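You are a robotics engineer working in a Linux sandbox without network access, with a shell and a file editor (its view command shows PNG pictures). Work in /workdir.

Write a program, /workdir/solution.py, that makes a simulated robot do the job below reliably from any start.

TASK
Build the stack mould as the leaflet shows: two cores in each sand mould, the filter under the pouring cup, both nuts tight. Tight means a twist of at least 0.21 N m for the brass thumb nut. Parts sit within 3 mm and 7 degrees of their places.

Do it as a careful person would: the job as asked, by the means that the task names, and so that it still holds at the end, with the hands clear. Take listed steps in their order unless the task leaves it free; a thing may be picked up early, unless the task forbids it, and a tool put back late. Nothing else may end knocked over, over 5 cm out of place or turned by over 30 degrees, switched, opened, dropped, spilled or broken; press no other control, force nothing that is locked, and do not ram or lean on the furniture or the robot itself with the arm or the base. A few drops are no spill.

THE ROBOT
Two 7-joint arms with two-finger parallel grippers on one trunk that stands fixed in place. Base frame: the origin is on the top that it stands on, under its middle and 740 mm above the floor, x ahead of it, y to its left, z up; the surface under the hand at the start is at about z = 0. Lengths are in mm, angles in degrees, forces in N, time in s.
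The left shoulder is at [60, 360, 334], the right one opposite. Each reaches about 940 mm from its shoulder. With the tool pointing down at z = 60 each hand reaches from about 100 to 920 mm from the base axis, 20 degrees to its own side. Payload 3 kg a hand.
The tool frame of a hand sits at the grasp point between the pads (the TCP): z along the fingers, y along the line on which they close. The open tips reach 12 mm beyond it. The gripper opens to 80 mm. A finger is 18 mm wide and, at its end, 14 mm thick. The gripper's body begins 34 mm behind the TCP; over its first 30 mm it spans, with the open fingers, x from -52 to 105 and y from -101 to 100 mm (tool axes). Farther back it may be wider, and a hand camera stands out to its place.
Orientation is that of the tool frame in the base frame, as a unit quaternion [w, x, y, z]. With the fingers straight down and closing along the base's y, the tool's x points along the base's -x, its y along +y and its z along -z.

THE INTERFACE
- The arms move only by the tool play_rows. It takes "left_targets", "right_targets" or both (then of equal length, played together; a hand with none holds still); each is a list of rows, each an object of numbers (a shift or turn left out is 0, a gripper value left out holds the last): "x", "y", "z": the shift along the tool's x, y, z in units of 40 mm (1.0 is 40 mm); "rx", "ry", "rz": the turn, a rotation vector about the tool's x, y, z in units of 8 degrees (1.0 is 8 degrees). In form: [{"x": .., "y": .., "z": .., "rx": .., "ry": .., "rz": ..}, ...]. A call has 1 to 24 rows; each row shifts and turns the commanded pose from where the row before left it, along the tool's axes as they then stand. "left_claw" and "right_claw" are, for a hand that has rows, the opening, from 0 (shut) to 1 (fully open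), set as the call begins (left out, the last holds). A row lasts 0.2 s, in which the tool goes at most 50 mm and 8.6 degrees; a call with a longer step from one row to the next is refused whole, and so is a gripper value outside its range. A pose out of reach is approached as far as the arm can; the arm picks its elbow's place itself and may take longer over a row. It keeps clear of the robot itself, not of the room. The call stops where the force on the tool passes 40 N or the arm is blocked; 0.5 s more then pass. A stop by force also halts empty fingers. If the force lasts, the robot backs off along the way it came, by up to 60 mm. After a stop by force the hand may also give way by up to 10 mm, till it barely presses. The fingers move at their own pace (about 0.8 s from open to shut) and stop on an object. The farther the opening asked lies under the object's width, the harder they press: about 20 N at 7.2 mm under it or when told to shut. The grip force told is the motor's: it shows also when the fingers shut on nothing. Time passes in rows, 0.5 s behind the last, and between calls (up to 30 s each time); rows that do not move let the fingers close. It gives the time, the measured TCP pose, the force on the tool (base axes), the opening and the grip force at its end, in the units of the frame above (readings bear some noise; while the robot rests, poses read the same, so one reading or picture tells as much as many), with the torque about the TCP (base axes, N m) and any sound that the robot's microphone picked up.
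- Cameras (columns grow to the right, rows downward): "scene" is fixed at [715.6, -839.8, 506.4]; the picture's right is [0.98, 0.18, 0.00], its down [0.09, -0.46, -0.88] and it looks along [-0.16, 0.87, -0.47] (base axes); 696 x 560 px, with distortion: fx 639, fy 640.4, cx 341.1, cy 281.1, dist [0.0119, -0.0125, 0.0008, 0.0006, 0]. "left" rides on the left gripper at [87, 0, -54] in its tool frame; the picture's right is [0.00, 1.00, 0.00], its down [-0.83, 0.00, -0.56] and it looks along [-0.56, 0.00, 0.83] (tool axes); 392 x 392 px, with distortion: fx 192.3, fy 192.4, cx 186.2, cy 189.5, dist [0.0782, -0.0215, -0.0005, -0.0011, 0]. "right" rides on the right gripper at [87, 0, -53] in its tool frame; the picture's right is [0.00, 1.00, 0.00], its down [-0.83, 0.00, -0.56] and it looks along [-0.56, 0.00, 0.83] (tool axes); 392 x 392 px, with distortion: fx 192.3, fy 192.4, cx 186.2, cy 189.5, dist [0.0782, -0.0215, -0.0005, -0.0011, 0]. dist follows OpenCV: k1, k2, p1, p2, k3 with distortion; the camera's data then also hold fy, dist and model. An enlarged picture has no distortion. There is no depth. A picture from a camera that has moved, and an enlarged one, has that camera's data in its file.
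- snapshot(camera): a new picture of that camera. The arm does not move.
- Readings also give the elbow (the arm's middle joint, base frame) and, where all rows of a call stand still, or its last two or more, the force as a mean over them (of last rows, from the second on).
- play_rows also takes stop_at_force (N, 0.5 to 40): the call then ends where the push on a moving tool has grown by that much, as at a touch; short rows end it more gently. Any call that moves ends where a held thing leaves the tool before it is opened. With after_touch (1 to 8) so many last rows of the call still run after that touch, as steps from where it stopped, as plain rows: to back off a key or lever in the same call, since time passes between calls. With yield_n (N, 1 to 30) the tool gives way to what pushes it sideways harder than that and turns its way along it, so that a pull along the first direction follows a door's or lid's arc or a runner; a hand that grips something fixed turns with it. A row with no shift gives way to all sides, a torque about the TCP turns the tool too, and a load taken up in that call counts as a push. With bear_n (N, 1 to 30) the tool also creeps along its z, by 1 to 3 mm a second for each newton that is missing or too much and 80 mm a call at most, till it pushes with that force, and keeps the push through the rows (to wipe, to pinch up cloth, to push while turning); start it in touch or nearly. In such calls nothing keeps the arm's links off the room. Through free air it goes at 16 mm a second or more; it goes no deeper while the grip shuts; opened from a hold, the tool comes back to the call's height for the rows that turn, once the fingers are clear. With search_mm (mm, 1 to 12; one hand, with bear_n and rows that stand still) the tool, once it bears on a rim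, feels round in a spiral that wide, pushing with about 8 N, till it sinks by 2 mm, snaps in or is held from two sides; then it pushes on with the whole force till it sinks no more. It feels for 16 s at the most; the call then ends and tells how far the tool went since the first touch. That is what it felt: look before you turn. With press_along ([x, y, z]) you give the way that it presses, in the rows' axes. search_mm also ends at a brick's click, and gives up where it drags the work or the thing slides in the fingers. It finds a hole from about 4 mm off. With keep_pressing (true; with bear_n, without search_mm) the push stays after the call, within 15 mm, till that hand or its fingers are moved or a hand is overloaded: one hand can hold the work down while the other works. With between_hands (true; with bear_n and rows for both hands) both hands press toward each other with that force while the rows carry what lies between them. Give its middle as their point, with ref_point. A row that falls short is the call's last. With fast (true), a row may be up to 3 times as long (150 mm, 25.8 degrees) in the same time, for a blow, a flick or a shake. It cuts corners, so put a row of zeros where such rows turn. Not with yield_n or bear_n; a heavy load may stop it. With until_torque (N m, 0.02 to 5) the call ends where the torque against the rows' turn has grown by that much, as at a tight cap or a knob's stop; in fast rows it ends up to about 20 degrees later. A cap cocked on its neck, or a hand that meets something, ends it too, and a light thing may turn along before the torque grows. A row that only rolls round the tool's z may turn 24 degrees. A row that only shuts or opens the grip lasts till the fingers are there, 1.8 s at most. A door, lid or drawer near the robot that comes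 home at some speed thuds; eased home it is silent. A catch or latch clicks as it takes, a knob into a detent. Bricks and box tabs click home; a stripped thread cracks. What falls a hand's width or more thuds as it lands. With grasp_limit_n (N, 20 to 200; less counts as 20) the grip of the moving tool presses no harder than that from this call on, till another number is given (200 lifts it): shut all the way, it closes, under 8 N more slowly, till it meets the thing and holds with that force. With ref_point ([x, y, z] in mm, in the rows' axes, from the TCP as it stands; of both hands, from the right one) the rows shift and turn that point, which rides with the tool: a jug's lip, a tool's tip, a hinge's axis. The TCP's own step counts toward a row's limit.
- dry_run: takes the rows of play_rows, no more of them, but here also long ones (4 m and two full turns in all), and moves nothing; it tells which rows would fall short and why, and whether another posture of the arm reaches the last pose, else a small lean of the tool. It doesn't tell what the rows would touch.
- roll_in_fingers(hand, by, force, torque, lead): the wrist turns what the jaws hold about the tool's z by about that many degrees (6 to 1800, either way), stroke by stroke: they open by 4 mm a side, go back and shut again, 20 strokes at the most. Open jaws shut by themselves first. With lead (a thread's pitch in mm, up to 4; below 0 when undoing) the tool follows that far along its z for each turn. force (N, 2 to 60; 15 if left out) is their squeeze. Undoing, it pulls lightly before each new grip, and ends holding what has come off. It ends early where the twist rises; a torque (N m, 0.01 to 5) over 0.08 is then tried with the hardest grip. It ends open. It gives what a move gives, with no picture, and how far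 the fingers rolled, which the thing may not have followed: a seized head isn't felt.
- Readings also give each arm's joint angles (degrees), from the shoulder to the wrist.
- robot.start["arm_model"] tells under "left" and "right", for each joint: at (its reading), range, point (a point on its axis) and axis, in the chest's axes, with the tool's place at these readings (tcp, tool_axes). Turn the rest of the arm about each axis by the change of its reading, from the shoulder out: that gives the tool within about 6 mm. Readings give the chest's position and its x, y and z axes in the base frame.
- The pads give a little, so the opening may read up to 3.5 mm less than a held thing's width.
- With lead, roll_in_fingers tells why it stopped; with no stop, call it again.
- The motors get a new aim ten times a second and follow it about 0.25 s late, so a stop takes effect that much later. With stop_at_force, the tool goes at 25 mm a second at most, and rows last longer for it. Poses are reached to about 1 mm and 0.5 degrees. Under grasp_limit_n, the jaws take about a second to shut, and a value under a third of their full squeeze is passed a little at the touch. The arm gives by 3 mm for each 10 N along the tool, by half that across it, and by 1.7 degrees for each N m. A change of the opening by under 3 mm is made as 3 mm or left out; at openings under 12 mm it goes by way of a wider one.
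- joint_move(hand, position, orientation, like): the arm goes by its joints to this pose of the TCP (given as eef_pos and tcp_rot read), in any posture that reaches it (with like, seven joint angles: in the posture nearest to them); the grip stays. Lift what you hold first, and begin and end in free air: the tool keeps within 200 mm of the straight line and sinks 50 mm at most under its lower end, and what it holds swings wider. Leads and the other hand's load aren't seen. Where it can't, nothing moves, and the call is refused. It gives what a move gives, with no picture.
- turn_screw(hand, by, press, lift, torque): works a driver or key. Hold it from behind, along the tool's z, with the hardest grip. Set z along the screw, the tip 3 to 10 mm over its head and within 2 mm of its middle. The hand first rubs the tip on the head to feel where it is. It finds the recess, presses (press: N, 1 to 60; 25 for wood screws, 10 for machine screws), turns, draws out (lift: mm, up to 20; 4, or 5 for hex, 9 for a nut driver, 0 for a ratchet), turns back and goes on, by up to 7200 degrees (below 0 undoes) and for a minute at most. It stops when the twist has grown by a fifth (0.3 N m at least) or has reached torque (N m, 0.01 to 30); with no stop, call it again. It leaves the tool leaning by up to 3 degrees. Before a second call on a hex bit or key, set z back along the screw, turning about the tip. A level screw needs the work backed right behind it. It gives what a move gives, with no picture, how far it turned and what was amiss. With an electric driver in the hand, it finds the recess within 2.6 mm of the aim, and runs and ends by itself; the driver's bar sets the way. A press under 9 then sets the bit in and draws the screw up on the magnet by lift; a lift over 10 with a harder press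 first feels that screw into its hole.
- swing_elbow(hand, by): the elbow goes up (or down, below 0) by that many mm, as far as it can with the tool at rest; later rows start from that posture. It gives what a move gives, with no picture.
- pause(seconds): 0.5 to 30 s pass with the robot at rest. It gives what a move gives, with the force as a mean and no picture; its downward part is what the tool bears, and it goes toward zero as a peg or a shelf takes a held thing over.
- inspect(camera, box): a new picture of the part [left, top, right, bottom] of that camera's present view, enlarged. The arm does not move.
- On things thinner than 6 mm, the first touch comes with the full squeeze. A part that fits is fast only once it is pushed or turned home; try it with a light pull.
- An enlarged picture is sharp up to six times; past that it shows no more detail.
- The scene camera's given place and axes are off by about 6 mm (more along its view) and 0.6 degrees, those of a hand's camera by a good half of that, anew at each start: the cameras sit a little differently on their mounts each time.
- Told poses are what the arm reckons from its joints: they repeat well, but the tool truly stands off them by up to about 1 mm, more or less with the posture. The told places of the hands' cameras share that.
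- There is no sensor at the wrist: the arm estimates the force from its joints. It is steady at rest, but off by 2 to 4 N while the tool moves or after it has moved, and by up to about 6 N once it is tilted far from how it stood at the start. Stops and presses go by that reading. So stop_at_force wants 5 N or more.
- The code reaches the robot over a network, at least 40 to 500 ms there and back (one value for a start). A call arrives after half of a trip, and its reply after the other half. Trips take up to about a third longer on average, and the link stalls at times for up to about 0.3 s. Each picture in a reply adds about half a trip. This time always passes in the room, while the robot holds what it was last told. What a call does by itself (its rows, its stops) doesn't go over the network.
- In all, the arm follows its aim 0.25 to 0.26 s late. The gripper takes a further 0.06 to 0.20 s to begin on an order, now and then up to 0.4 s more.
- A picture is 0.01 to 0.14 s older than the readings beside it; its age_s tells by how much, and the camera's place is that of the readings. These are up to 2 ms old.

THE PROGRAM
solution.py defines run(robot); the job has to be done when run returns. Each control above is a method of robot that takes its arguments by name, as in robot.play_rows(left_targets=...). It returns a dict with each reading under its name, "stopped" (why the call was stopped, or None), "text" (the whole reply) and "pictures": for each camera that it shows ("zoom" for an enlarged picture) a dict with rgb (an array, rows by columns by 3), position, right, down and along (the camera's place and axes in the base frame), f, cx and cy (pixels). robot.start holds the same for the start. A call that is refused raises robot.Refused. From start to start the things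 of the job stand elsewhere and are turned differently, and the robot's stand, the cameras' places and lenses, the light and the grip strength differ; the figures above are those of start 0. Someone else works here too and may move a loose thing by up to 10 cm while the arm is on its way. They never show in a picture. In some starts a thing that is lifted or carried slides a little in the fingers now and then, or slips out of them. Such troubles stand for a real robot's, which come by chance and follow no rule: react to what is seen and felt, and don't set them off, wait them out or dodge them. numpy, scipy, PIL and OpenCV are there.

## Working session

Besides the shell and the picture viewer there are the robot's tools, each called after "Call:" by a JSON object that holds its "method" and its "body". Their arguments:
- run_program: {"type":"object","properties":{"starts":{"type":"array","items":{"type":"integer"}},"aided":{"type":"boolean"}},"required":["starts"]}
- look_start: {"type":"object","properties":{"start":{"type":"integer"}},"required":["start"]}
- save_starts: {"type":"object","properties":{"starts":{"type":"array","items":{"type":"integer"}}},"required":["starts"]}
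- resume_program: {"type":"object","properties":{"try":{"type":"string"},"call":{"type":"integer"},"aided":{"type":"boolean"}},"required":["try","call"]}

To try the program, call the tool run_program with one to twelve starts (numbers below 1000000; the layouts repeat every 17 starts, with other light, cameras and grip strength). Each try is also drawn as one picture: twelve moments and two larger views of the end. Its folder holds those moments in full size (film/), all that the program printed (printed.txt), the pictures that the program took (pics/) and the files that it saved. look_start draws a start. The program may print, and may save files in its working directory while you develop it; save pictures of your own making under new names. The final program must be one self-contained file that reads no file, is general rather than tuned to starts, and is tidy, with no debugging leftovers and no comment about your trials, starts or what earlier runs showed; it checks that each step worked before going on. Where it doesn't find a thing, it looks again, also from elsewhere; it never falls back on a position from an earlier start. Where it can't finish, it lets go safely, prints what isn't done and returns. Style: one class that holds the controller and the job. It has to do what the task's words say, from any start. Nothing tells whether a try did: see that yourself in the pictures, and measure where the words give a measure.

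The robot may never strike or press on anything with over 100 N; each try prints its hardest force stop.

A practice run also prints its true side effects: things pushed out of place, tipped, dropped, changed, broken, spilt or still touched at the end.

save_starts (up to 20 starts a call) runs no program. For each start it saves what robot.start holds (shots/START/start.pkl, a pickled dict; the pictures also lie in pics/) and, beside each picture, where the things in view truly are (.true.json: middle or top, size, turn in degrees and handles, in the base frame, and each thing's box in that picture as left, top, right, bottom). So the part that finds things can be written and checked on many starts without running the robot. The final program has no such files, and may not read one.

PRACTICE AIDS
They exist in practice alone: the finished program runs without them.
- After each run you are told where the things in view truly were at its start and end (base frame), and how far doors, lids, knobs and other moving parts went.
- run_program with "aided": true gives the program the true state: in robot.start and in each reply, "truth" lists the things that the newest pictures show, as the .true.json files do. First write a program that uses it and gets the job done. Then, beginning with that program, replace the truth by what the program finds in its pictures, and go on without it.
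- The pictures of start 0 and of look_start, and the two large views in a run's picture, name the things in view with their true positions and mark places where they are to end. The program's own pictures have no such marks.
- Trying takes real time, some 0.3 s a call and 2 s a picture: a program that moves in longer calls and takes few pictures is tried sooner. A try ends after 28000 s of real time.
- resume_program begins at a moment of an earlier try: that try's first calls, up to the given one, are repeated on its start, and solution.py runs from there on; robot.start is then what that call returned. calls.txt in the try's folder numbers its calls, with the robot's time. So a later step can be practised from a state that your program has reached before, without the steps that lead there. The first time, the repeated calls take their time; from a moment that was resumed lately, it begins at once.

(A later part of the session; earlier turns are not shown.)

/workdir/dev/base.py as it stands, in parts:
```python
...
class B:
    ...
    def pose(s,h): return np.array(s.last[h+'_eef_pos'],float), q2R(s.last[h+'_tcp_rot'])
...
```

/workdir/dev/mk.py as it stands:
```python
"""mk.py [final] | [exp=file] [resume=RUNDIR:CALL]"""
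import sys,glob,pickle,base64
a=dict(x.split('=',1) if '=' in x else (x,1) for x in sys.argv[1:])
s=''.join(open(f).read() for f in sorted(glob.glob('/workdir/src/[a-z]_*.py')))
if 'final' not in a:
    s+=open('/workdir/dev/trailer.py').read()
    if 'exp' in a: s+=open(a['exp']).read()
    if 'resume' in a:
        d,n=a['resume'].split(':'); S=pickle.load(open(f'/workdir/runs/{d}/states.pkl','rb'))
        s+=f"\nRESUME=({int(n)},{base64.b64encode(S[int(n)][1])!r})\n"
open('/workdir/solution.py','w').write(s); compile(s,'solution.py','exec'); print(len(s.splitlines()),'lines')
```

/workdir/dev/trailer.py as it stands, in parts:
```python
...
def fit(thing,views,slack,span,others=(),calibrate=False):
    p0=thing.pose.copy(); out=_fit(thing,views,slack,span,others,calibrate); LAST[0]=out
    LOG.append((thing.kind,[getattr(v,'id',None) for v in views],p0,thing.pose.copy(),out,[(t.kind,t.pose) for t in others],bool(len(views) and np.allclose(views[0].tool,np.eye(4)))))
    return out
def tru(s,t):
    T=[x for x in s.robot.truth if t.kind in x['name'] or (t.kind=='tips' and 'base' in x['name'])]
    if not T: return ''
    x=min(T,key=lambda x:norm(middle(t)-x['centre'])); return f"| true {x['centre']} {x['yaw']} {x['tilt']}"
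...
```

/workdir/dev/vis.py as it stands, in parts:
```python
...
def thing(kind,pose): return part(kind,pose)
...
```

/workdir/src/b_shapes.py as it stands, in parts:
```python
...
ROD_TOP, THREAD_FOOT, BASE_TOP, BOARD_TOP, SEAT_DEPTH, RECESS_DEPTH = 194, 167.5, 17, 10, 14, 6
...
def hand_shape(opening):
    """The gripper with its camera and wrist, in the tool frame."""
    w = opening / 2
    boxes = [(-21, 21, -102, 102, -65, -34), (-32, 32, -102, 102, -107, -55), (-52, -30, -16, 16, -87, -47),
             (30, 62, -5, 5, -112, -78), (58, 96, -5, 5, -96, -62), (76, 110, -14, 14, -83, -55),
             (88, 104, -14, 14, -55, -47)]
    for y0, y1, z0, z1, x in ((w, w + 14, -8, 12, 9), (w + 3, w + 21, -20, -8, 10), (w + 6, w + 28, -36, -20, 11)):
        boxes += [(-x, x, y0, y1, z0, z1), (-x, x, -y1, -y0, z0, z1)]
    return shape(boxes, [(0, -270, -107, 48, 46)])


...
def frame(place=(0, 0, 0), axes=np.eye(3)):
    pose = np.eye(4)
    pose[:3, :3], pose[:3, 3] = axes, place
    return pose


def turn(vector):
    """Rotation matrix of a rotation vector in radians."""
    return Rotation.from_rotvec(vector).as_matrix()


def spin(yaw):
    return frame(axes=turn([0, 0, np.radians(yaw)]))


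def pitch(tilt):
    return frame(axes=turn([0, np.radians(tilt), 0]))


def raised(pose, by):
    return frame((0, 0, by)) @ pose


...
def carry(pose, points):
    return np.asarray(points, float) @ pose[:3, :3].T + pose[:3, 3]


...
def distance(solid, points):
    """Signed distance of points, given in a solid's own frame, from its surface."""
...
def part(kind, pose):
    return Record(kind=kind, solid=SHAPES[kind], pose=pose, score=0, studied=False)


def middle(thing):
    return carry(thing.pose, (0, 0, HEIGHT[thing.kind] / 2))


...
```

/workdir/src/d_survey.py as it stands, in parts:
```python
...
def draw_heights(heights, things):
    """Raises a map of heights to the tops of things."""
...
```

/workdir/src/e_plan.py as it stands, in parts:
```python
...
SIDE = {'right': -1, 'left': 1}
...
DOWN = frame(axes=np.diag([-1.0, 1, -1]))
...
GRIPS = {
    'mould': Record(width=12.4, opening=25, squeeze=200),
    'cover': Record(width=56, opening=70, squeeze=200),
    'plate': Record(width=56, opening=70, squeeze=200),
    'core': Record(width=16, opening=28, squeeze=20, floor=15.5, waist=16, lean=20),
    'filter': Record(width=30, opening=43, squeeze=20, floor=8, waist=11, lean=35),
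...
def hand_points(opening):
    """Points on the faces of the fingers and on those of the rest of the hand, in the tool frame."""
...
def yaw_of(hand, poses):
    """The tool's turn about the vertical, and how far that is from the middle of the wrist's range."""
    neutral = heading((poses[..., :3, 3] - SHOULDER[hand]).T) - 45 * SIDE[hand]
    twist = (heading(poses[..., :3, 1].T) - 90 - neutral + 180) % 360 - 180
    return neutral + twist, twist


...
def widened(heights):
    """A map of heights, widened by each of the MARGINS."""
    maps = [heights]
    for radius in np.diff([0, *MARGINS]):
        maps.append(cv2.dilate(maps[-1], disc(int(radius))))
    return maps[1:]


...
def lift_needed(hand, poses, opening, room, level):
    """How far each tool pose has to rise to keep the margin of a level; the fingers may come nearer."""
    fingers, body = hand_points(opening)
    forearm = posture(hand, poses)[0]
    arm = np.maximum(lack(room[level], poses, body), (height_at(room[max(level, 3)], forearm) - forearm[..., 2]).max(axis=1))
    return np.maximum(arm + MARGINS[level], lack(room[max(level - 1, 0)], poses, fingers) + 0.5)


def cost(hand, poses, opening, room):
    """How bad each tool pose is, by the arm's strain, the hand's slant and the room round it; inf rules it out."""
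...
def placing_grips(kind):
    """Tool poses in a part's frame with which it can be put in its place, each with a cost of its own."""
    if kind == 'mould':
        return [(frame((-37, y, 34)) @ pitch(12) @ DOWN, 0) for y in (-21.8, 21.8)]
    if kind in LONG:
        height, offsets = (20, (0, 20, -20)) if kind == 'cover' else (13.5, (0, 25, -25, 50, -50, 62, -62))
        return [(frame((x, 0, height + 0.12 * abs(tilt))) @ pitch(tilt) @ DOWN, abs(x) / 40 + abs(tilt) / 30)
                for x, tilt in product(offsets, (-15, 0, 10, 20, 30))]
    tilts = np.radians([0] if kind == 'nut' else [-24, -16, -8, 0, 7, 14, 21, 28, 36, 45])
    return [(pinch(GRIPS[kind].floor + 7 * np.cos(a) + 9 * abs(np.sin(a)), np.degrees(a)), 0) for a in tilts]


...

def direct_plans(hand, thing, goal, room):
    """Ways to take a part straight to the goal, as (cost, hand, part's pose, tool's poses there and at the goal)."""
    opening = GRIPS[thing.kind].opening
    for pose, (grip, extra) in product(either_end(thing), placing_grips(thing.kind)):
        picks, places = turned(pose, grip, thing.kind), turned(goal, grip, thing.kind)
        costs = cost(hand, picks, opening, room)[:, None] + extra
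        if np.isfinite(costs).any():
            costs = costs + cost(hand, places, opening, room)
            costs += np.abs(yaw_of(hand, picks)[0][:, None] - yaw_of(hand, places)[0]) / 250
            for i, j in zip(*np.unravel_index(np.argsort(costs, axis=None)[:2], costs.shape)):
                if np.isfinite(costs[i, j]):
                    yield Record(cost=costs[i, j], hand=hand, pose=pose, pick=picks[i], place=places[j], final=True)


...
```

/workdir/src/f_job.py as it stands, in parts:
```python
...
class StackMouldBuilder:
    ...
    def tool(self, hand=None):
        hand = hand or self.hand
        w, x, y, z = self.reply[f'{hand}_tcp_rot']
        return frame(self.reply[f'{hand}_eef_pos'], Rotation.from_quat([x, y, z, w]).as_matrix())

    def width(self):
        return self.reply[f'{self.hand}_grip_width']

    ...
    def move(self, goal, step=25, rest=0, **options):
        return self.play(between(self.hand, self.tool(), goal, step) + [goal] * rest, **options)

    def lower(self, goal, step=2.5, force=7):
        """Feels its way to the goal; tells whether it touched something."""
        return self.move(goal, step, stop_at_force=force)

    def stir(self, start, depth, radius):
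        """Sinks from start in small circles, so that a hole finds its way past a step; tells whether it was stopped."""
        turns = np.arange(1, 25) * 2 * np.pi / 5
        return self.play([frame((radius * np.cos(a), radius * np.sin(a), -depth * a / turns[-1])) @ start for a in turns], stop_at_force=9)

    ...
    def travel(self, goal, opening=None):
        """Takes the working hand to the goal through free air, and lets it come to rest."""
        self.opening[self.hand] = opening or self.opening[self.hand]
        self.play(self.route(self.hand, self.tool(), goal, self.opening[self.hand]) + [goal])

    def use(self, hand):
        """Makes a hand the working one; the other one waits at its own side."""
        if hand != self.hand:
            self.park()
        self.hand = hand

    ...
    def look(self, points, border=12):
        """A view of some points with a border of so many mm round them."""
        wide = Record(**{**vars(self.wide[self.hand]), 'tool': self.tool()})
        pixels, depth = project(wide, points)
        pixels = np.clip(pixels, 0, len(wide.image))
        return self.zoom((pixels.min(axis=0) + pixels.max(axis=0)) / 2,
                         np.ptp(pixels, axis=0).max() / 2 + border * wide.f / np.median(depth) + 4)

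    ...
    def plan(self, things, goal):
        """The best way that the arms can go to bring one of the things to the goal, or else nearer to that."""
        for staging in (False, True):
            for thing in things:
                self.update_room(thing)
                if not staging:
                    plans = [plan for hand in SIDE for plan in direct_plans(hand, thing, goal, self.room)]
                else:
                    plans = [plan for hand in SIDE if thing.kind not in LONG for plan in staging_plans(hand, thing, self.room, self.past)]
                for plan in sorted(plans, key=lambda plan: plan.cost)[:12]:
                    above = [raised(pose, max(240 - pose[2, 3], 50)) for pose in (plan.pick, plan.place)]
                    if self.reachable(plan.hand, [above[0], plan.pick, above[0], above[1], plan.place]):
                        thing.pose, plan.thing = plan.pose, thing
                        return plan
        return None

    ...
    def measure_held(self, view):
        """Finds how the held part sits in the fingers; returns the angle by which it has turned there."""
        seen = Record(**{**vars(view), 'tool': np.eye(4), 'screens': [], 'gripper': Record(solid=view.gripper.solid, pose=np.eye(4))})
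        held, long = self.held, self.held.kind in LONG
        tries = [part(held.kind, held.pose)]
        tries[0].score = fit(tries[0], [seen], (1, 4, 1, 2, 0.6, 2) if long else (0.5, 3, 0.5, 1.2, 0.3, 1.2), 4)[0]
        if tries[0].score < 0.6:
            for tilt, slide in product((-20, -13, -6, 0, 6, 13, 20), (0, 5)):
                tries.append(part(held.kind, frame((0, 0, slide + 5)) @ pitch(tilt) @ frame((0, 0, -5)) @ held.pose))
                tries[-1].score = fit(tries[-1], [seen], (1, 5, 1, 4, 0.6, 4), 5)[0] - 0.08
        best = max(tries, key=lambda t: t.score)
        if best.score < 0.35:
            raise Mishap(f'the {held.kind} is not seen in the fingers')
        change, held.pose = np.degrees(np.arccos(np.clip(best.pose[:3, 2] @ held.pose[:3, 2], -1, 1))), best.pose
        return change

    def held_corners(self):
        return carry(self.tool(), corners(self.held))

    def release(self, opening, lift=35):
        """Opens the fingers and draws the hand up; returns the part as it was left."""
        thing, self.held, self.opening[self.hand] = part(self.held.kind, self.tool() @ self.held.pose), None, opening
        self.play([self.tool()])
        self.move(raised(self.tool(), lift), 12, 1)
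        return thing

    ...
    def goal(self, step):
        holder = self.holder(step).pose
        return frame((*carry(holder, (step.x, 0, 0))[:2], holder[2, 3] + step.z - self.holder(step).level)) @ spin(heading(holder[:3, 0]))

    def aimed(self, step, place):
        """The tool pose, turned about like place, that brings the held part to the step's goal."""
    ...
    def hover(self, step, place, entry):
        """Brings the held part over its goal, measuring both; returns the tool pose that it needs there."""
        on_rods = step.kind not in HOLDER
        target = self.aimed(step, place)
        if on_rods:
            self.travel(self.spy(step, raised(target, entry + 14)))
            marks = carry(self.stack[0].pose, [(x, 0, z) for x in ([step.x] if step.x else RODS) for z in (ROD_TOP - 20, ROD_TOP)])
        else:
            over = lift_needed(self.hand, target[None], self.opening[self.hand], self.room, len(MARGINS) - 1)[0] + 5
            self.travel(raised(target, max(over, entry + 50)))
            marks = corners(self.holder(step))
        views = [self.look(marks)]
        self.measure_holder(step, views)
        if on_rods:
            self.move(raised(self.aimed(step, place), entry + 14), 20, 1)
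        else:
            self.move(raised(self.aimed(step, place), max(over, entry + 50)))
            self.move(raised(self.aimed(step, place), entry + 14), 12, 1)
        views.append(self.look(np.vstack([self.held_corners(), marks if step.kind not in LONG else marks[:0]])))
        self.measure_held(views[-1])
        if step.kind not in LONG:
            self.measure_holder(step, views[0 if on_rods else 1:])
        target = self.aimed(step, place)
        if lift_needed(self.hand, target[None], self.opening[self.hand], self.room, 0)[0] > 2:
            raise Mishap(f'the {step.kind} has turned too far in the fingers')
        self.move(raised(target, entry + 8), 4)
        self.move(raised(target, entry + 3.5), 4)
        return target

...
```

```bash
cd /workdir; cat runs/022_start37/printed.txt | grep -v "n1 \|n2 \|n3 " | cut -c1-150 | sed 's/ s0.00//; s/^ *//' | head -110
```

```text
OFF (0, 0) 1.2
#56 t109 l n4 [410.4  39.  207.1] e[0.  0.3 0.5] r0.6 F[-1. -0. -3.] M[-0.09  0.06 -0.03] w11.1 g38.0  
#57 t115 l n24 [410.7  37.5 200.9] e[-0.  -0.1  0.3] r0.1 F[-0. -0. -3.] M[ 0.06 -0.06 -0.02] w11.1 g37.8  
#58 t116 l n4 [410.   38.6 190.2] e[-0.4 -0.1  0.6] r0.1 F[-1. -0. -3.] M[-0.02 -0.04 -0.06] w11.1 g37.6  
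RESULT False
held v0 turn 0.7 shift [ 0.   -0.05  0.58] sup [0.77] mould [451.2  50.  169.9] yaw -18.0 lean 0.7 | true [451.0, 50.0, 168.0] 162.0 1
#60 t119 l n8 [410.6  38.6 210.7] e[ 0.4 -0.  -1. ] r0.1 F[-1. -0. -4.] M[ 0.04 -0.16 -0.12] w11.1 g37.6  
held v1 turn 0.3 shift [ 0.02 -0.03  0.15] sup [0.8] mould [452.   50.  190.9] yaw -18.0 lean 0.3 | true [452.0, 50.0, 189.0] 162.0 1
OFF (1.4, 0) 1.2
#63 t126 l n24 [411.2  37.3 200.8] e[-0.8 -0.2  0.2] r0.2 F[-2.  1. -3.] M[ 0.02 -0.02  0.04] w11.1 g38.0  
#64 t127 l n4 [411.4  37.4 194.9] e[-0.2 -1.2  5.3] r0.3 F[-1. -1. -3.] M[ 0.11 -0.08  0.  ] w11.1 g38.2 stopped in row 4 (left hand): TOUCH 
RESULT True
held v2 turn 3.4 shift [ 0.67 -0.02  2.48] sup [0.63] mould [451.8  49.4 173.1] yaw -17.8 lean 3.1 | true [451.0, 49.0, 171.0] 163.0 4
held v3 turn 1.0 shift [-0.18  0.08  1.  ] sup [0.74] mould [451.8  49.7 173.3] yaw -18.4 lean 1.2 | true [451.0, 50.0, 171.0] 162.0 2
#68 t131 l n7 [409.4  39.4 212.8] e[-0.2  0.7  0.3] r0.4 F[ 0. -0. -3.] M[-0.01  0.05 -0.13] w11.1 g38.2  
held v4 turn 0.4 shift [0.03 0.02 0.42] sup [0.78] mould [451.4  50.2 191.8] yaw -18.3 lean 0.5 | true [451.0, 50.0, 190.0] 162.0 1
OFF (0, 1.4) 1.2
#71 t138 l n24 [410.   38.7 203.1] e[ 0.1 -0.3  1.5] r0.6 F[ 0.  0. -0.] M[-0.07 -0.26  0.04] w10.8 g38.1  
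#72 t139 l n5 [410.   38.7 200.5] e[ 0.5 -1.4  9.9] r0.5 F[-2. -0. -2.] M[ 0.02  0.1  -0.01] w11.1 g38.1 stopped in row 3 (left hand): TOUCH 
RESULT True
held v5 turn 1.6 shift [-0.09  0.12 -1.37] sup [0.77] mould [452.4  50.2 181.5] yaw -18.0 lean 2.1 | true [452.0, 50.0, 179.0] 162.0 2
#74 t141 l n4 [410.2  38.9 203.3] e[ 0.3  0.2 -0.2] r0.3 F[ 0. -1. -3.] M[ 0.03 -0.01 -0.11] w11.1 g38.1  
held v6 turn 0.0 shift [-0.01 -0.04  0.04] sup [0.8] mould [451.5  50.3 182.4] yaw -18.1 lean 0.3 | true [451.0, 50.0, 181.0] 162.0 1
#76 t143 l n4 [410.4  38.5 212.5] e[ 0.5 -0.2 -0. ] r0.3 F[-0. -1. -3.] M[ 0.06 -0.05 -0.08] w11.1 g38.1  
held v7 turn 0.0 shift [-0.01  0.02  0.02] sup [0.79] mould [451.9  49.9 191.7] yaw -18.1 lean 0.3 | true [452.0, 50.0, 190.0] 162.0 1
OFF (-1.4, 0) 1.2
#79 t149 l n24 [409.4  37.4 201.8] e[ 0.5 -0.1  0.3] r0.3 F[ 2.  1. -2.] M[ 0.14 -0.13 -0.11] w10.8 g37.9  
#80 t151 l n4 [409.2  37.7 192.3] e[ 0.7 -1.   1.8] r0.5 F[ 3. -2. -1.] M[ 0.08 -0.26 -0.14] w10.8 g37.9  
RESULT False
held v8 turn 1.4 shift [ 0.19 -0.11  1.29] sup [0.78] mould [450.7  49.1 170.8] yaw -18.2 lean 0.9 | true [450.0, 49.0, 169.0] 162.0 1
#82 t153 l n7 [410.7  38.  202. ] e[  1.   -0.7 -10.8] r0.7 F[ 5. -1. -4.] M[ 0.03 -0.01 -0.08] w10.8 g38.0 stopped in row 6 (left hand): TOUCH 
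held v9 turn 3.0 shift [ 0.4  -0.41  2.85] sup [0.31] mould [451.5  49.4 177.9] yaw -18.1 lean 3.6 | true [451.0, 49.0, 176.0] 162.0 4
OFF (0, -1.6) 1.2
#85 t159 l n24 [409.6  37.  204.5] e[0.1 1.1 2.2] r0.8 F[ 4. -1. -2.] M[ 0.06 -0.13 -0.02] w10.8 g37.9 stopped in row 19 (left hand): TOUCH 
RESULT True
held v10 turn 4.3 shift [ 0.91 -0.18  3.28] sup [0.31] mould [451.5  48.6 180.1] yaw -18.0 lean 3.5 | true [451.0, 48.0, 178.0] 162.0 4
#87 t161 l n4 [408.4  37.4 202.3] e[ 0.1 -1.3 -1.2] r0.7 F[ 5. -2. -4.] M[ 0.09  0.05 -0.02] w10.8 g38.4  
held v11 turn 1.7 shift [ 0.27 -0.17  1.11] sup [0.77] mould [451.   48.9 178.9] yaw -18.0 lean 2.3 | true [451.0, 48.0, 177.0] 162.0 2
#89 t163 l n4 [409.6  37.2 206.4] e[ 1.7 -1.5 -7. ] r1.4 F[ 5. -1. -3.] M[ 0.01 -0.01 -0.02] w10.8 g37.7 stopped in row 4 (left hand): TOUCH 
held v12 turn 3.2 shift [ 0.97 -0.35  2.75] sup [0.33] mould [451.5  48.6 180.9] yaw -18.0 lean 4.7 | true [451.0, 48.0, 179.0] 162.0 5
OFF (1.4, 1.4) 1.2
!play: the mould is not in the fingers
Traceback (most recent call last):
File "solution.py", line 1394, in run
try: experiment(s)
~~~~~~~~~~^^^
File "solution.py", line 1407, in experiment
s.move(raised(t,entry+3),4)
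~~~~~~^^^^^^^^^^^^^^^^^^^^^
File "solution.py", line 840, in move
return self.play(between(self.hand, self.tool(), goal, step) + [goal] * rest, **options)
~~~~~~~~~^^^^^^^^^^^^^^^^^^^^^^^^^^^^^^^^^^^^^^^^^^^^^^^^^^^^^^^^^^^^^^^^^^^^^^^^
File "solution.py", line 1333, in g
try: out=f(self,*a,**k)
~^^^^^^^^^^^^^
File "solution.py", line 832, in play
raise Mishap(f'the {kind} is not in the fingers')
<run_path>.Mishap: the mould is not in the fingers

END t 164.6 real 121
```

```bash
cd /workdir; cat > dev/x3.py <<'E'
def experiment(s):
    s.aim={h:s.tool(h) for h in SIDE}
    GRIPS['mould']=Record(width=58,opening=80,squeeze=200)
    t=min((t for t in s.loose if t.kind=='mould'),key=lambda t:-middle(t)[1])
    def meas(tag):
        v=s.look(s.held_corners())
        seen = Record(**{**vars(v), 'tool': np.eye(4), 'screens': [], 'gripper': Record(solid=v.gripper.solid, pose=np.eye(4))})
        best=None
        for y in (0,-6,6,-12,12,-20,20):
            p=part('mould',spin(y)@s.held.pose); p.score=fit(p,[seen],(2,4,4,3,2,2),5)[0]
            if best is None or p.score>best.score: best=p
            if best.score>0.7: break
        s.held.pose=best.pose
        print('MEAS',tag,'w',s.width(),'rot',Rotation.from_matrix((DOWN@best.pose)[:3,:3]).as_euler('ZYX',degrees=True).round(2),middle(best).round(2),round(best.score,2),tru(s,part('mould',s.tool()@best.pose)))
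    for psi in (12,20,16):
        GRIPS['mould'].width=56/np.cos(np.radians(psi))+18*np.tan(np.radians(psi))-1
        grip=frame((0,0,21))@spin(psi)@DOWN
        pick=min((t.pose@spin(a)@grip for a in (0,180)),key=lambda p:abs(yaw_of('left',p)[1]))
        plan=Record(thing=t,hand='left',pick=pick)
        print('PSI',psi,'expect',GRIPS['mould'].width+1)
        print(s.pick(plan)); meas('lift')
        p=s.tool(); s.move(raised(p,150),35); s.move(frame((0,60,150))@p@spin(-40),35); s.move(raised(p,30),35,1); meas('carry')
        s.reply=s.robot.pause(seconds=8); meas('wait')
        s.lower(raised(p,-18),2,6)
        t=s.release(80); s.loose.append(t)
E
python dev/mk.py exp=dev/x3.py resume=019_start37:55
```

```text
1426 lines
```

Call:
{"method": "resume_program", "body": {"try": "019_start37", "call": 55, "aided": true}}

```text
start 37: the program ran to its end; ended at 111 s after 28 calls; force stops 0; side effects: sm mould3 is still touched; picture: runs/023_start37/film.png
truly, at the start (base frame, mm): mould stack base middle [451.0, 49.0, 97.0], turned 162.0 degrees; sand mould middle [440.0, -352.0, 24.0], turned 166.0 degrees; white core middle [627.0, -320.0, 22.0], turned 146.0 degrees; white core middle [626.0, -242.0, 22.0], turned 174.0 degrees; sand mould middle [465.0, -240.0, 24.0], turned -180.0 degrees; white core middle [636.0, -282.0, 22.0], turned -67.0 degrees; white core middle [587.0, -405.0, 12.0], turned -54.0 degrees; sand mould middle [422.0, -151.0, 24.0], turned -166.0 degrees; white core middle [595.0, -210.0, 22.0], turned 90.0 degrees; white core middle [671.0, -269.0, 22.0], turned -115.0 degrees; sand mould middle [455.0, 221.0, 24.0], turned -177.0 degrees; white core middle [650.0, -93.0, 12.0], turned -6.0 degrees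; white core middle [641.0, -132.0, 22.0], turned 38.0 degrees; brown cover mould middle [450.0, 309.0, 22.0], turned -177.0 degrees; foam filter middle [585.0, 215.0, 19.0], turned 93.0 degrees; blue clamp plate middle [446.0, 396.0, 24.0], turned -177.0 degrees
truly, at the end (base frame, mm): mould stack base middle [451.0, 49.0, 97.0], turned 162.0 degrees; sand mould middle [440.0, -352.0, 24.0], turned 166.0 degrees; white core middle [627.0, -320.0, 22.0], turned 146.0 degrees; white core middle [626.0, -242.0, 22.0], turned 174.0 degrees; sand mould middle [465.0, -240.0, 24.0], turned -180.0 degrees; white core middle [636.0, -282.0, 22.0], turned -67.0 degrees; white core middle [587.0, -405.0, 12.0], turned -54.0 degrees; sand mould middle [422.0, -151.0, 24.0], turned -166.0 degrees; white core middle [595.0, -210.0, 22.0], turned 90.0 degrees; white core middle [671.0, -269.0, 22.0], turned -115.0 degrees; sand mould middle [453.0, 222.0, 40.0], turned -165.0 degrees; white core middle [650.0, -93.0, 12.0], turned -6.0 degrees; white core middle [641.0, -132.0, 22.0], turned 38.0 degrees; brown cover mould middle [450.0, 308.0, 22.0], turned -177.0 degrees; foam filter middle [585.0, 215.0, 19.0], turned 93.0 degrees; blue clamp plate middle [446.0, 396.0, 24.0], turned -177.0 degrees
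4.2 280.5 197.4] e[ 0.3 -0.6 -0.4] r0.1 F[ 0. -1. -3.] M[ 0.07 -0.12  0.07] w59.7 g36.3  
      #68 t82 l n7 [453.5 220.7  78.1] e[-0.4 -0.4  0.3] r0.4 F[ 0. -0. -2.] M[ 0.07 -0.04 -0.09] w59.4 g35.7  
MEAS carry w 59.4 rot [-10.07  -0.36  -0.18] [0.25 0.51 6.71] 0.77 | true [453.0, 221.0, 70.0] -175.0 0
MEAS wait w 59.4 rot [-10.05  -0.36  -0.18] [0.26 0.52 6.71] 0.77 | true [453.0, 221.0, 70.0] -175.0 0
      #73 t98 l n25 [453.5 220.8  32.4] e[-0.4 -0.3  2.6] r0.3 F[-1. -1.  0.] M[ 0.02 -0.12 -0.04] w59.4 g35.5  
      #74 t99 l n1 [453.4 220.8  32.3] e[-0.1  0.  -0.1] r0.0 F[-0. -1.  0.] M[ 0.03 -0.17 -0.04] w79.9 g0.0  
      #75 t101 l n4 [452.9 220.8  66.8] e[-0.5  0.  -0.5] r0.0 F[ 0. -1.  0.] M[ 0.11 -0.11 -0.05] w79.9 g0.1  
PSI 20 expect 66.14541947544272
      #76 t103 l n6 [452.8 220.5 105. ] e[-0.3 -0.8 -0.3] r0.2 F[0. 0. 0.] M[ 0.09  0.01 -0.04] w79.9 g0.0  
   confirm v5 True mould [452.7 220.9  25.7] yaw 4.8 lean 0.6 s0.00 moved [-0.3 -0.3  0. ] sup [0.8] | true [453.0, 221.0, 24.0] -175.0 0
      #78 t104 l n4 [452.8 221.   60.2] e[ 0.1  0.  -0.1] r0.2 F[ 1. -2.  0.] M[ 0.21  0.04 -0.04] w79.9 g0.0  
   confirm v6 True mould [452.6 221.   25.8] yaw 4.8 lean 0.5 s0.00 moved [-0.1  0.1  0.1] sup [0.78 0.76] | true [453.0, 221.0, 24.0] -175.0 0
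      #80 t106 l n3 [453.2 221.5  49.3] e[ 0.6  0.5 -0.1] r0.2 F[ 0. -0. -0.] M[ 0.14 -0.04 -0.13] w79.9 g0.1  
      #81 t108 l n6 [452.6 221.7  32.4] e[ 0.   0.7 -0.4] r0.5 F[ 0. -0.  1.] M[ 0.17  0.02 -0.09] w79.9 g0.1  
      #82 t109 l n1 [452.9 221.4  32.6] e[ 0.3 -0.3  0.2] r0.7 F[ 0. -0.  2.] M[ 0.1   0.03 -0.09] w60.2 g36.7  
   !play: the mould is not in the fingers
Traceback (most recent call last):
  File "solution.py", line 1394, in run
    try: experiment(s)
         ~~~~~~~~~~^^^
  File "solution.py", line 1420, in experiment
    print(s.pick(plan)); meas('lift')
          ~~~~~~^^^^^^
  File "solution.py", line 1102, in pick
    self.move(raised(self.tool(), 16), 8)
    ~~~~~~~~~^^^^^^^^^^^^^^^^^^^^^^^^^^^^
  File "solution.py", line 840, in move
    return self.play(between(self.hand, self.tool(), goal, step) + [goal] * rest, **options)
           ~~~~~~~~~^^^^^^^^^^^^^^^^^^^^^^^^^^^^^^^^^^^^^^^^^^^^^^^^^^^^^^^^^^^^^^^^^^^^^^^^
  File "solution.py", line 1333, in g
    try: out=f(self,*a,**k)
             ~^^^^^^^^^^^^^
  File "solution.py", line 832, in play
    raise Mishap(f'the {kind} is not in the fingers')
<run_path>.Mishap: the mould is not in the fingers

END t 110.6 real 138
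```

```bash
cd /workdir; cat runs/023_start37/printed.txt | grep  "MEAS\|PSI\|rror\|n1 " | cut -c1-170 | sed 's/ s0.00//; s/^ *//' | head -60
```

```text
PSI 12 expect 61.07709142250203
#63 t75 l n1 [454.  220.7  32.2] e[-0.3  0.2  0.1] r0.5 F[-0.  0.  3.] M[-0.09  0.01 -0.06] w59.9 g37.0  
MEAS lift w 59.7 rot [-10.62  -0.27  -0.15] [0.13 0.47 6.64] 0.77 | true [454.0, 221.0, 40.0] -176.0 0
MEAS carry w 59.4 rot [-10.07  -0.36  -0.18] [0.25 0.51 6.71] 0.77 | true [453.0, 221.0, 70.0] -175.0 0
MEAS wait w 59.4 rot [-10.05  -0.36  -0.18] [0.26 0.52 6.71] 0.77 | true [453.0, 221.0, 70.0] -175.0 0
#74 t99 l n1 [453.4 220.8  32.3] e[-0.1  0.  -0.1] r0.0 F[-0. -1.  0.] M[ 0.03 -0.17 -0.04] w79.9 g0.0  
PSI 20 expect 66.14541947544272
#82 t109 l n1 [452.9 221.4  32.6] e[ 0.3 -0.3  0.2] r0.7 F[ 0. -0.  2.] M[ 0.1   0.03 -0.09] w60.2 g36.7  
```

```bash
cd /workdir
cat > dev/x3.py <<'E'
def experiment(s):
    s.aim={h:s.tool(h) for h in SIDE}; s.use('left')
    base=frame((451,49.3,0))@spin(-18)
    def at(x,y,up):
        psi=np.degrees(np.arctan2(y,x)); return base@frame((-75+np.hypot(x,y),0,194-up))@spin(-psi)@DOWN
    s.travel(at(69,0,-20),70)
    for x,y in [(69,0),(69,7),(69,9.5),(69,12),(69,-9.5),(69,-12),(73,13),(77,13),(85,17),(85,20),(60,0),(50,0)]:
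        s.move(at(x,y,35),25,1)
        t=s.lower(at(x,y,125),8,6)
        print('PROBE',x,y,t,carry(inv(s.tool()),carry(base,(-75,0,194))).round(1),s.reply['left_contact_force'])
        s.move(at(x,y,35),25)
E
python dev/mk.py exp=dev/x3.py resume=019_start37:55
```

```text
1412 lines
```

Call:
{"method": "resume_program", "body": {"try": "019_start37", "call": 55}}

```text
start 37: the program ran to its end; ended at 139 s after 38 calls; force stops 1, the hardest at 40 N; side effects: none; picture: runs/024_start37/film.png
truly, at the start (base frame, mm): mould stack base middle [451.0, 49.0, 97.0], turned 162.0 degrees; sand mould middle [440.0, -352.0, 24.0], turned 166.0 degrees; white core middle [627.0, -320.0, 22.0], turned 146.0 degrees; white core middle [626.0, -242.0, 22.0], turned 174.0 degrees; sand mould middle [465.0, -240.0, 24.0], turned -180.0 degrees; white core middle [636.0, -282.0, 22.0], turned -67.0 degrees; white core middle [587.0, -405.0, 12.0], turned -54.0 degrees; sand mould middle [422.0, -151.0, 24.0], turned -166.0 degrees; white core middle [595.0, -210.0, 22.0], turned 90.0 degrees; white core middle [671.0, -269.0, 22.0], turned -115.0 degrees; sand mould middle [455.0, 221.0, 24.0], turned -177.0 degrees; white core middle [650.0, -93.0, 12.0], turned -6.0 degrees; white core middle [641.0, -132.0, 22.0], turned 38.0 degrees; brown cover mould middle [450.0, 309.0, 22.0], turned -177.0 degrees; foam filter middle [585.0, 215.0, 19.0], turned 93.0 degrees; blue clamp plate middle [446.0, 396.0, 24.0], turned -177.0 degrees
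truly, at the end (base frame, mm): mould stack base middle [451.0, 49.0, 97.0], turned 162.0 degrees; sand mould middle [440.0, -352.0, 24.0], turned 166.0 degrees; white core middle [627.0, -320.0, 22.0], turned 146.0 degrees; white core middle [626.0, -242.0, 22.0], turned 174.0 degrees; sand mould middle [465.0, -240.0, 24.0], turned -180.0 degrees; white core middle [636.0, -282.0, 22.0], turned -67.0 degrees; white core middle [587.0, -405.0, 12.0], turned -54.0 degrees; sand mould middle [422.0, -151.0, 24.0], turned -166.0 degrees; white core middle [595.0, -210.0, 22.0], turned 90.0 degrees; white core middle [671.0, -269.0, 22.0], turned -115.0 degrees; sand mould middle [455.0, 221.0, 24.0], turned -177.0 degrees; white core middle [650.0, -93.0, 12.0], turned -6.0 degrees; white core middle [641.0, -132.0, 22.0], turned 38.0 degrees; brown cover mould middle [450.0, 309.0, 22.0], turned -177.0 degrees; foam filter middle [585.0, 215.0, 19.0], turned 93.0 degrees; blue clamp plate middle [446.0, 396.0, 24.0], turned -177.0 degrees
  #77 t111 l n12 [451.2  49.4 131.7] e[ 1.  -0.2 62.7] r0.3 F[ 0. -1.  1.] M[0.15 0.05 0.08] w69.9 g0.0 stopped in row 5 (left hand): the force on the tool passed its limit at 40 N (the readings are from after the stop); the commanded pose is now the mea 
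PROBE 73 13 True [ 74.2 -12.9 -62.1] [0.5, -1.3, 1.0]
      #78 t112 l n2 [449.7  49.7 158.6] e[-0.5  0.1 -0.4] r0.3 F[ 0. -1. -0.] M[ 0.02 -0.17 -0.14] w69.9 g0.1  
      #79 t113 l n2 [454.5  48.7 159.5] e[0.6 0.4 0.5] r0.4 F[ 1. -1.  1.] M[ 0.06 -0.11 -0.1 ] w69.9 g0.0  
      #80 t115 l n12 [454.3  48.2 133.5] e[ 0.4 -0.1 64.5] r0.5 F[-0. -0.  2.] M[ 0.09 -0.1  -0.05] w69.9 g0.0 stopped in row 5 (left hand): TOUCH 
PROBE 77 13 True [ 77.1 -13.7 -60.7] [-0.4, -0.5, 2.2]
      #81 t116 l n2 [453.7  48.5 159.3] e[-0.2  0.2  0.3] r0.3 F[ 0. -1.  1.] M[ 0.04 -0.03 -0.02] w69.9 g0.0  
      #82 t117 l n2 [462.   45.9 158.9] e[-0.1  0.2 -0.1] r0.4 F[-0. -1.  0.] M[ 0.15 -0.09 -0.03] w69.9 g0.0  
      #83 t121 l n12 [461.8  45.9  69. ] e[-0.3  0.2  0. ] r0.4 F[ 0. -1.  2.] M[ 0.15 -0.06 -0.01] w69.9 g0.2  
PROBE 85 17 False [  84.4  -16.7 -125.2] [0.2, -1.0, 2.2]
      #84 t123 l n4 [461.5  46.8 158.9] e[-0.6  1.1 -0.1] r0.2 F[ 0. -2. -0.] M[ 0.18 -0.06  0.01] w69.9 g0.0  
      #85 t124 l n2 [462.9  45.6 159.1] e[0.2 0.1 0.1] r0.2 F[ 0. -1.  0.] M[ 0.11 -0.01 -0.02] w69.9 g0.2  
      #86 t128 l n12 [463.2  45.3  69.1] e[ 0.5 -0.2  0.1] r0.2 F[ 0. -1.  2.] M[ 0.02 -0.01 -0.06] w69.9 g0.0  
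PROBE 85 20 False [  85.7  -20.4 -124.7] [0.0, -0.7, 1.5]
      #87 t129 l n4 [462.5  45.6 158.3] e[-0.2  0.1 -0.7] r0.2 F[ 0. -2.  0.] M[ 0.12 -0.08 -0.05] w69.9 g0.0  
      #88 t131 l n3 [436.6  53.9 159.4] e[-0.1 -0.   0.4] r0.4 F[ 1. -1.  0.] M[ 0.04  0.03 -0.13] w69.9 g0.1  
      #89 t133 l n12 [436.9  53.7 118.8] e[ 0.2 -0.2 49.8] r0.3 F[ 1. -2.  1.] M[ 0.14 -0.13 -0.04] w69.9 g0.1 stopped in row 7 (left hand): TOUCH 
PROBE 60 0 True [ 60.    0.4 -75.4] [0.7, -2.0, 0.7]
      #90 t134 l n2 [436.3  54.  158.5] e[-0.4  0.1 -0.5] r0.3 F[-0. -0.  0.] M[ 0.08 -0.08 -0.02] w69.9 g0.1  
      #91 t135 l n2 [427.5  57.2 159.3] e[0.3 0.2 0.3] r0.3 F[-1. -1.  1.] M[ 0.22 -0.14 -0.07] w69.9 g0.0  
      #92 t138 l n12 [427.6  57.2 114.5] e[ 0.4  0.2 45.5] r0.3 F[ 0. -1.  1.] M[ 0.   -0.04  0.03] w69.9 g0.0 stopped in row 7 (left hand): TOUCH 
PROBE 50 0 True [ 50.8  -0.3 -79.2] [0.5, -0.8, 1.1]
      #93 t139 l n2 [426.6  57.3 159.4] e[-0.6  0.3  0.4] r0.3 F[ 0. -1. -0.] M[ 0.13  0.04 -0.02] w69.9 g0.1  
END t 139.2 real 73
```

```bash
cd /workdir; cat runs/024_start37/printed.txt | grep  "PROBE\|rror\|END" | cut -c1-170
```

```text
PROBE 69 0 True [ 69.8  -0.6 -71.7] [0.2, -1.5, 1.8]
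PROBE 69 7 True [ 68.7  -7.7 -75.3] [0.5, -0.6, 2.3]
PROBE 69 9.5 False [  69.2   -8.5 -125.4] [1.2, -0.7, 1.5]
PROBE 69 12 False [  68.7  -12.6 -125.2] [-0.2, -0.2, 0.4]
PROBE 69 -9.5 False [  69.6    9.7 -125.6] [-0.2, -1.6, 0.8]
PROBE 69 -12 False [  68.6   12.4 -125.1] [0.3, -1.0, 1.3]
PROBE 73 13 True [ 74.2 -12.9 -62.1] [0.5, -1.3, 1.0]
PROBE 77 13 True [ 77.1 -13.7 -60.7] [-0.4, -0.5, 2.2]
PROBE 85 17 False [  84.4  -16.7 -125.2] [0.2, -1.0, 2.2]
PROBE 85 20 False [  85.7  -20.4 -124.7] [0.0, -0.7, 1.5]
PROBE 60 0 True [ 60.    0.4 -75.4] [0.7, -2.0, 0.7]
PROBE 50 0 True [ 50.8  -0.3 -79.2] [0.5, -0.8, 1.1]
END t 139.2 real 73
```

```bash
cd /workdir
python - <<'E'
p='src/b_shapes.py'; s=open(p).read()
s=s.replace("""(30, 62, -5, 5, -112, -78), (58, 96, -5, 5, -96, -62), (76, 110, -14, 14, -83, -55),
             (88, 104, -14, 14, -55, -47)]""","""(30, 58, -5, 5, -112, -78), (58, 73, -5, 5, -100, -70), (73, 96, -5, 5, -96, -62),
             (76, 110, -14, 14, -83, -55), (88, 104, -14, 14, -55, -47)]""")
s=s.replace('''def raised(''','''def rolled(angle):
    return frame(axes=turn([np.radians(angle), 0, 0]))


def raised(''')
open(p,'w').write(s)
p='src/e_plan.py'; s=open(p).read()
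s=s.replace("""'mould': Record(width=12.4, opening=25, squeeze=200)""","""'mould': Record(width=58, opening=73, squeeze=200)""")
s=s.replace("""        return [(frame((-37, y, 34)) @ pitch(12) @ DOWN, 0) for y in (-21.8, 21.8)]""","""        return [(frame((-8, 1.2 * side, 26.5)) @ rolled(-10 * side) @ DOWN, 0) for side in (-1, 1)]""")
s=s.replace("def direct_plans(hand, thing, goal, room):","def direct_plans(hand, thing, goal, room, goal_room):").replace("cost(hand, places, opening, room)","cost(hand, places, opening, goal_room)")
open(p,'w').write(s)
p='src/f_job.py'; s=open(p).read()
s=s.replace("""                    plans = [plan for hand in SIDE for plan in direct_plans(hand, thing, goal, self.room)]""","""                    there = widened(draw_heights(self.bench, self.loose)) if thing.kind == 'mould' else self.room
                    plans = [plan for hand in SIDE for plan in direct_plans(hand, thing, goal, self.room, there)]""")
s=s.replace("(1, 4, 1, 2, 0.6, 2) if long","(2, 4, 1, 2, 1, 2) if long")
s=s.replace("""        if lift_needed(self.hand, target[None], self.opening[self.hand], self.room, 0)[0] > 2:""","""        points = carry(target, np.vstack(hand_points(self.width())))
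        if min(distance(t.solid, carry(inv(t.pose), points)).min() for t in self.stack) < 0.3:""")
open(p,'w').write(s)
E
cat > dev/x2.py <<'E'
def experiment(s):
    s.aim={h:s.tool(h) for h in SIDE}
    step=s.steps[0]; t=max((t for t in s.loose if t.kind=='mould'),key=lambda t:middle(t)[1])
    plan=s.plan([t],s.goal(step)); s.pick(plan); place=plan.place
    def meas():
        s.measure_held(s.look(s.held_corners())); print('   REL',Rotation.from_matrix((DOWN@s.held.pose)[:3,:3]).as_euler('ZYX',degrees=True).round(2),middle(s.held).round(2))
    meas()
    t=s.hover(step,place,ROD_TOP-step.z); entry=THREAD_FOOT-step.z
    s.lower(raised(t,entry+10),2,6); meas(); print('CALL',s.robot.n)
    for off,rad in [((0,0),1.2),((1.4,0),1.2),((0,1.4),1.2),((-1.4,0),1.2),((0,-1.6),1.2),((1.4,1.4),1.2),((-1.4,-1.4),1.2),((2,0),0),((0,-2),0)]:
        print('OFF',off,rad)
        t=frame((*off,0))@s.aimed(step,place)
        s.move(raised(t,entry+3),4)
        a=s.stir(raised(t,entry+3),6,rad) or s.lower(raised(t,entry-14),3,7)
        print('RESULT',a)
        meas()
        t=s.aimed(step,place); h=(s.tool()@s.held.pose)[2,3]-s.goal(step)[2,3]
        if a:
            s.move(raised(t,h+1.5),1.0,1)
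            meas(); t=s.aimed(step,place)
        if s.move(raised(t,entry+8),3,0,stop_at_force=8): meas(); break
    else:
        t=s.aimed(step,place); s.move(raised(t,entry+3),4)
        print('DOWN',s.stir(raised(t,entry+3),6,1) or s.lower(raised(t,4),8,10) or s.lower(raised(t,-3),1.5,6)); meas()
        s.release(73)
E
python dev/mk.py exp=dev/x2.py resume=019_start37:55
```

```text
1432 lines
```

Call:
{"method": "resume_program", "body": {"try": "019_start37", "call": 55, "aided": true}}

```text
start 37: the program ran to its end; ended at 82 s after 13 calls; force stops 0; side effects: sm mould3 is still touched; picture: runs/025_start37/film.png
truly, at the start (base frame, mm): mould stack base middle [451.0, 49.0, 97.0], turned 162.0 degrees; sand mould middle [440.0, -352.0, 24.0], turned 166.0 degrees; white core middle [627.0, -320.0, 22.0], turned 146.0 degrees; white core middle [626.0, -242.0, 22.0], turned 174.0 degrees; sand mould middle [465.0, -240.0, 24.0], turned -180.0 degrees; white core middle [636.0, -282.0, 22.0], turned -67.0 degrees; white core middle [587.0, -405.0, 12.0], turned -54.0 degrees; sand mould middle [422.0, -151.0, 24.0], turned -166.0 degrees; white core middle [595.0, -210.0, 22.0], turned 90.0 degrees; white core middle [671.0, -269.0, 22.0], turned -115.0 degrees; sand mould middle [455.0, 221.0, 24.0], turned -177.0 degrees; white core middle [650.0, -93.0, 12.0], turned -6.0 degrees; white core middle [641.0, -132.0, 22.0], turned 38.0 degrees; brown cover mould middle [450.0, 309.0, 22.0], turned -177.0 degrees; foam filter middle [585.0, 215.0, 19.0], turned 93.0 degrees; blue clamp plate middle [446.0, 396.0, 24.0], turned -177.0 degrees
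truly, at the end (base frame, mm): mould stack base middle [451.0, 49.0, 97.0], turned 162.0 degrees; sand mould middle [440.0, -352.0, 24.0], turned 166.0 degrees; white core middle [627.0, -320.0, 22.0], turned 146.0 degrees; white core middle [626.0, -242.0, 22.0], turned 174.0 degrees; sand mould middle [465.0, -240.0, 24.0], turned -180.0 degrees; white core middle [636.0, -282.0, 22.0], turned -67.0 degrees; white core middle [587.0, -405.0, 12.0], turned -54.0 degrees; sand mould middle [422.0, -151.0, 24.0], turned -166.0 degrees; white core middle [595.0, -210.0, 22.0], turned 90.0 degrees; white core middle [671.0, -269.0, 22.0], turned -115.0 degrees; sand mould middle [420.0, -48.0, 260.0], turned 163.0 degrees; white core middle [650.0, -93.0, 12.0], turned -6.0 degrees; white core middle [641.0, -132.0, 22.0], turned 38.0 degrees; brown cover mould middle [450.0, 309.0, 22.0], turned -177.0 degrees; foam filter middle [585.0, 215.0, 19.0], turned 93.0 degrees; blue clamp plate middle [446.0, 396.0, 24.0], turned -177.0 degrees
  PLAN mould [454.2 218.8  24.8] yaw 2.8 lean 1.2 s0.74 left final True c3.5 [446.3 217.5  37.3] tw 68 tilt 0 roll 9 -> [442.3  48.2  43.5] tw 66 tilt 0 roll 10
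      #57 t66 r n24 [ 400.5 -470.7  329.7] e[ 0.5 -0.7 -0.3] r0.2 F[ 0. -1.  0.] M[ 0.11  0.01 -0.03] w79.9 g0.1  
      #58 t69 l n11 [445.8 217.2 111.3] e[-0.5 -0.3 -0.8] r0.3 F[-0. -1.  1.] M[ 0.16 -0.12 -0.07] w72.9 g0.1  
   confirm v0 True mould [454.1 220.9  25.7] yaw 2.4 lean 0.5 s0.74 moved [-0.   2.1  0.9] sup [0.8] | true [455.0, 221.0, 24.0] -177.0 0
      #60 t71 l n4 [445.6 220.   67.4] e[-0.6  0.5 -0.5] r0.3 F[ 0. -1.  2.] M[ 0.08 -0.17 -0.07] w72.9 g0.1  
   confirm v1 True mould [454.  220.8  25.8] yaw 2.4 lean 0.4 s0.74 moved [-0.1 -0.1  0.2] sup [0.79 0.73] | true [455.0, 221.0, 24.0] -177.0 0
      #62 t73 l n3 [446.  219.8  56.6] e[-0.1  0.4  0.4] r0.2 F[-0. -1.  1.] M[ 0.06 -0.14 -0.04] w72.9 g0.1  
      #63 t75 l n7 [446.1 219.   38.4] e[-0.  -0.4  0.1] r0.2 F[-0.  1.  1.] M[-0.11 -0.16  0.  ] w72.9 g0.0  
      #64 t76 l n1 [446.  219.1  38.4] e[-0.1  0.1  0. ] r0.3 F[-1.  1.  2.] M[ 0.09 -0.18 -0.03] w57.5 g37.8  
      #65 t78 l n3 [445.6 219.1  54.1] e[-0.4  0.  -0.3] r0.1 F[-2. -2. -3.] M[ 0.23 -0.3  -0.08] w57.5 g38.1  
   held v2 turn 0.3 shift [-0.08  0.43  0.03] sup [0.77] mould [453.8 221.4  41.7] yaw 2.3 lean 0.3 s0.00 | true [454.0, 221.0, 40.0] -177.0 0
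   REL [-0.09  0.   -9.74] [-8.22 -0.56 12.68]
      #67 t82 l n16 [411.1 -47.1 274.9] e[-0.6  0.4  0.3] r0.2 F[-1. -1. -3.] M[ 0.04 -0.05  0.02] w57.2 g37.8  
   !measure_holder: the base is not where it was
Traceback (most recent call last):
  File "solution.py", line 1400, in run
    try: experiment(s)
         ~~~~~~~~~~^^^
  File "solution.py", line 1413, in experiment
    t=s.hover(step,place,ROD_TOP-step.z); entry=THREAD_FOOT-step.z
  File "solution.py", line 1217, in hover
    self.measure_holder(step, views)
    ~~~~~~~~~~~~~~~~~~~^^^^^^^^^^^^^
  File "solution.py", line 1339, in g
    try: out=f(self,*a,**k)
             ~^^^^^^^^^^^^^
  File "solution.py", line 1202, in measure_holder
    raise Mishap(f'the {holder.kind} is not where it was')
<run_path>.Mishap: the base is not where it was

END t 81.7 real 25
```

```bash
cd /workdir; cat runs/025_start37/printed.txt | grep -v "n1 \|n2 \|n3 " | cut -c1-150 | sed 's/ s0.00//; s/^ *//; s/ g3[0-9.]*//; s/held v.*sup/sup/' | head -100
```

```text
PLAN mould [454.2 218.8  24.8] yaw 2.8 lean 1.2 s0.74 left final True c3.5 [446.3 217.5  37.3] tw 68 tilt 0 roll 9 -> [442.3  48.2  43.5] tw 66 tilt
#57 t66 r n24 [ 400.5 -470.7  329.7] e[ 0.5 -0.7 -0.3] r0.2 F[ 0. -1.  0.] M[ 0.11  0.01 -0.03] w79.9 g0.1  
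#58 t69 l n11 [445.8 217.2 111.3] e[-0.5 -0.3 -0.8] r0.3 F[-0. -1.  1.] M[ 0.16 -0.12 -0.07] w72.9 g0.1  
confirm v0 True mould [454.1 220.9  25.7] yaw 2.4 lean 0.5 s0.74 moved [-0.   2.1  0.9] sup [0.8] | true [455.0, 221.0, 24.0] -177.0 0
#60 t71 l n4 [445.6 220.   67.4] e[-0.6  0.5 -0.5] r0.3 F[ 0. -1.  2.] M[ 0.08 -0.17 -0.07] w72.9 g0.1  
confirm v1 True mould [454.  220.8  25.8] yaw 2.4 lean 0.4 s0.74 moved [-0.1 -0.1  0.2] sup [0.79 0.73] | true [455.0, 221.0, 24.0] -177.0 0
#63 t75 l n7 [446.1 219.   38.4] e[-0.  -0.4  0.1] r0.2 F[-0.  1.  1.] M[-0.11 -0.16  0.  ] w72.9 g0.0  
sup [0.77] mould [453.8 221.4  41.7] yaw 2.3 lean 0.3 | true [454.0, 221.0, 40.0] -177.0 0
REL [-0.09  0.   -9.74] [-8.22 -0.56 12.68]
#67 t82 l n16 [411.1 -47.1 274.9] e[-0.6  0.4  0.3] r0.2 F[-1. -1. -3.] M[ 0.04 -0.05  0.02] w57.2  
!measure_holder: the base is not where it was
Traceback (most recent call last):
File "solution.py", line 1400, in run
try: experiment(s)
~~~~~~~~~~^^^
File "solution.py", line 1413, in experiment
t=s.hover(step,place,ROD_TOP-step.z); entry=THREAD_FOOT-step.z
File "solution.py", line 1217, in hover
self.measure_holder(step, views)
~~~~~~~~~~~~~~~~~~~^^^^^^^^^^^^^
File "solution.py", line 1339, in g
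try: out=f(self,*a,**k)
~^^^^^^^^^^^^^
File "solution.py", line 1202, in measure_holder
raise Mishap(f'the {holder.kind} is not where it was')
<run_path>.Mishap: the base is not where it was

END t 81.7 real 25
```

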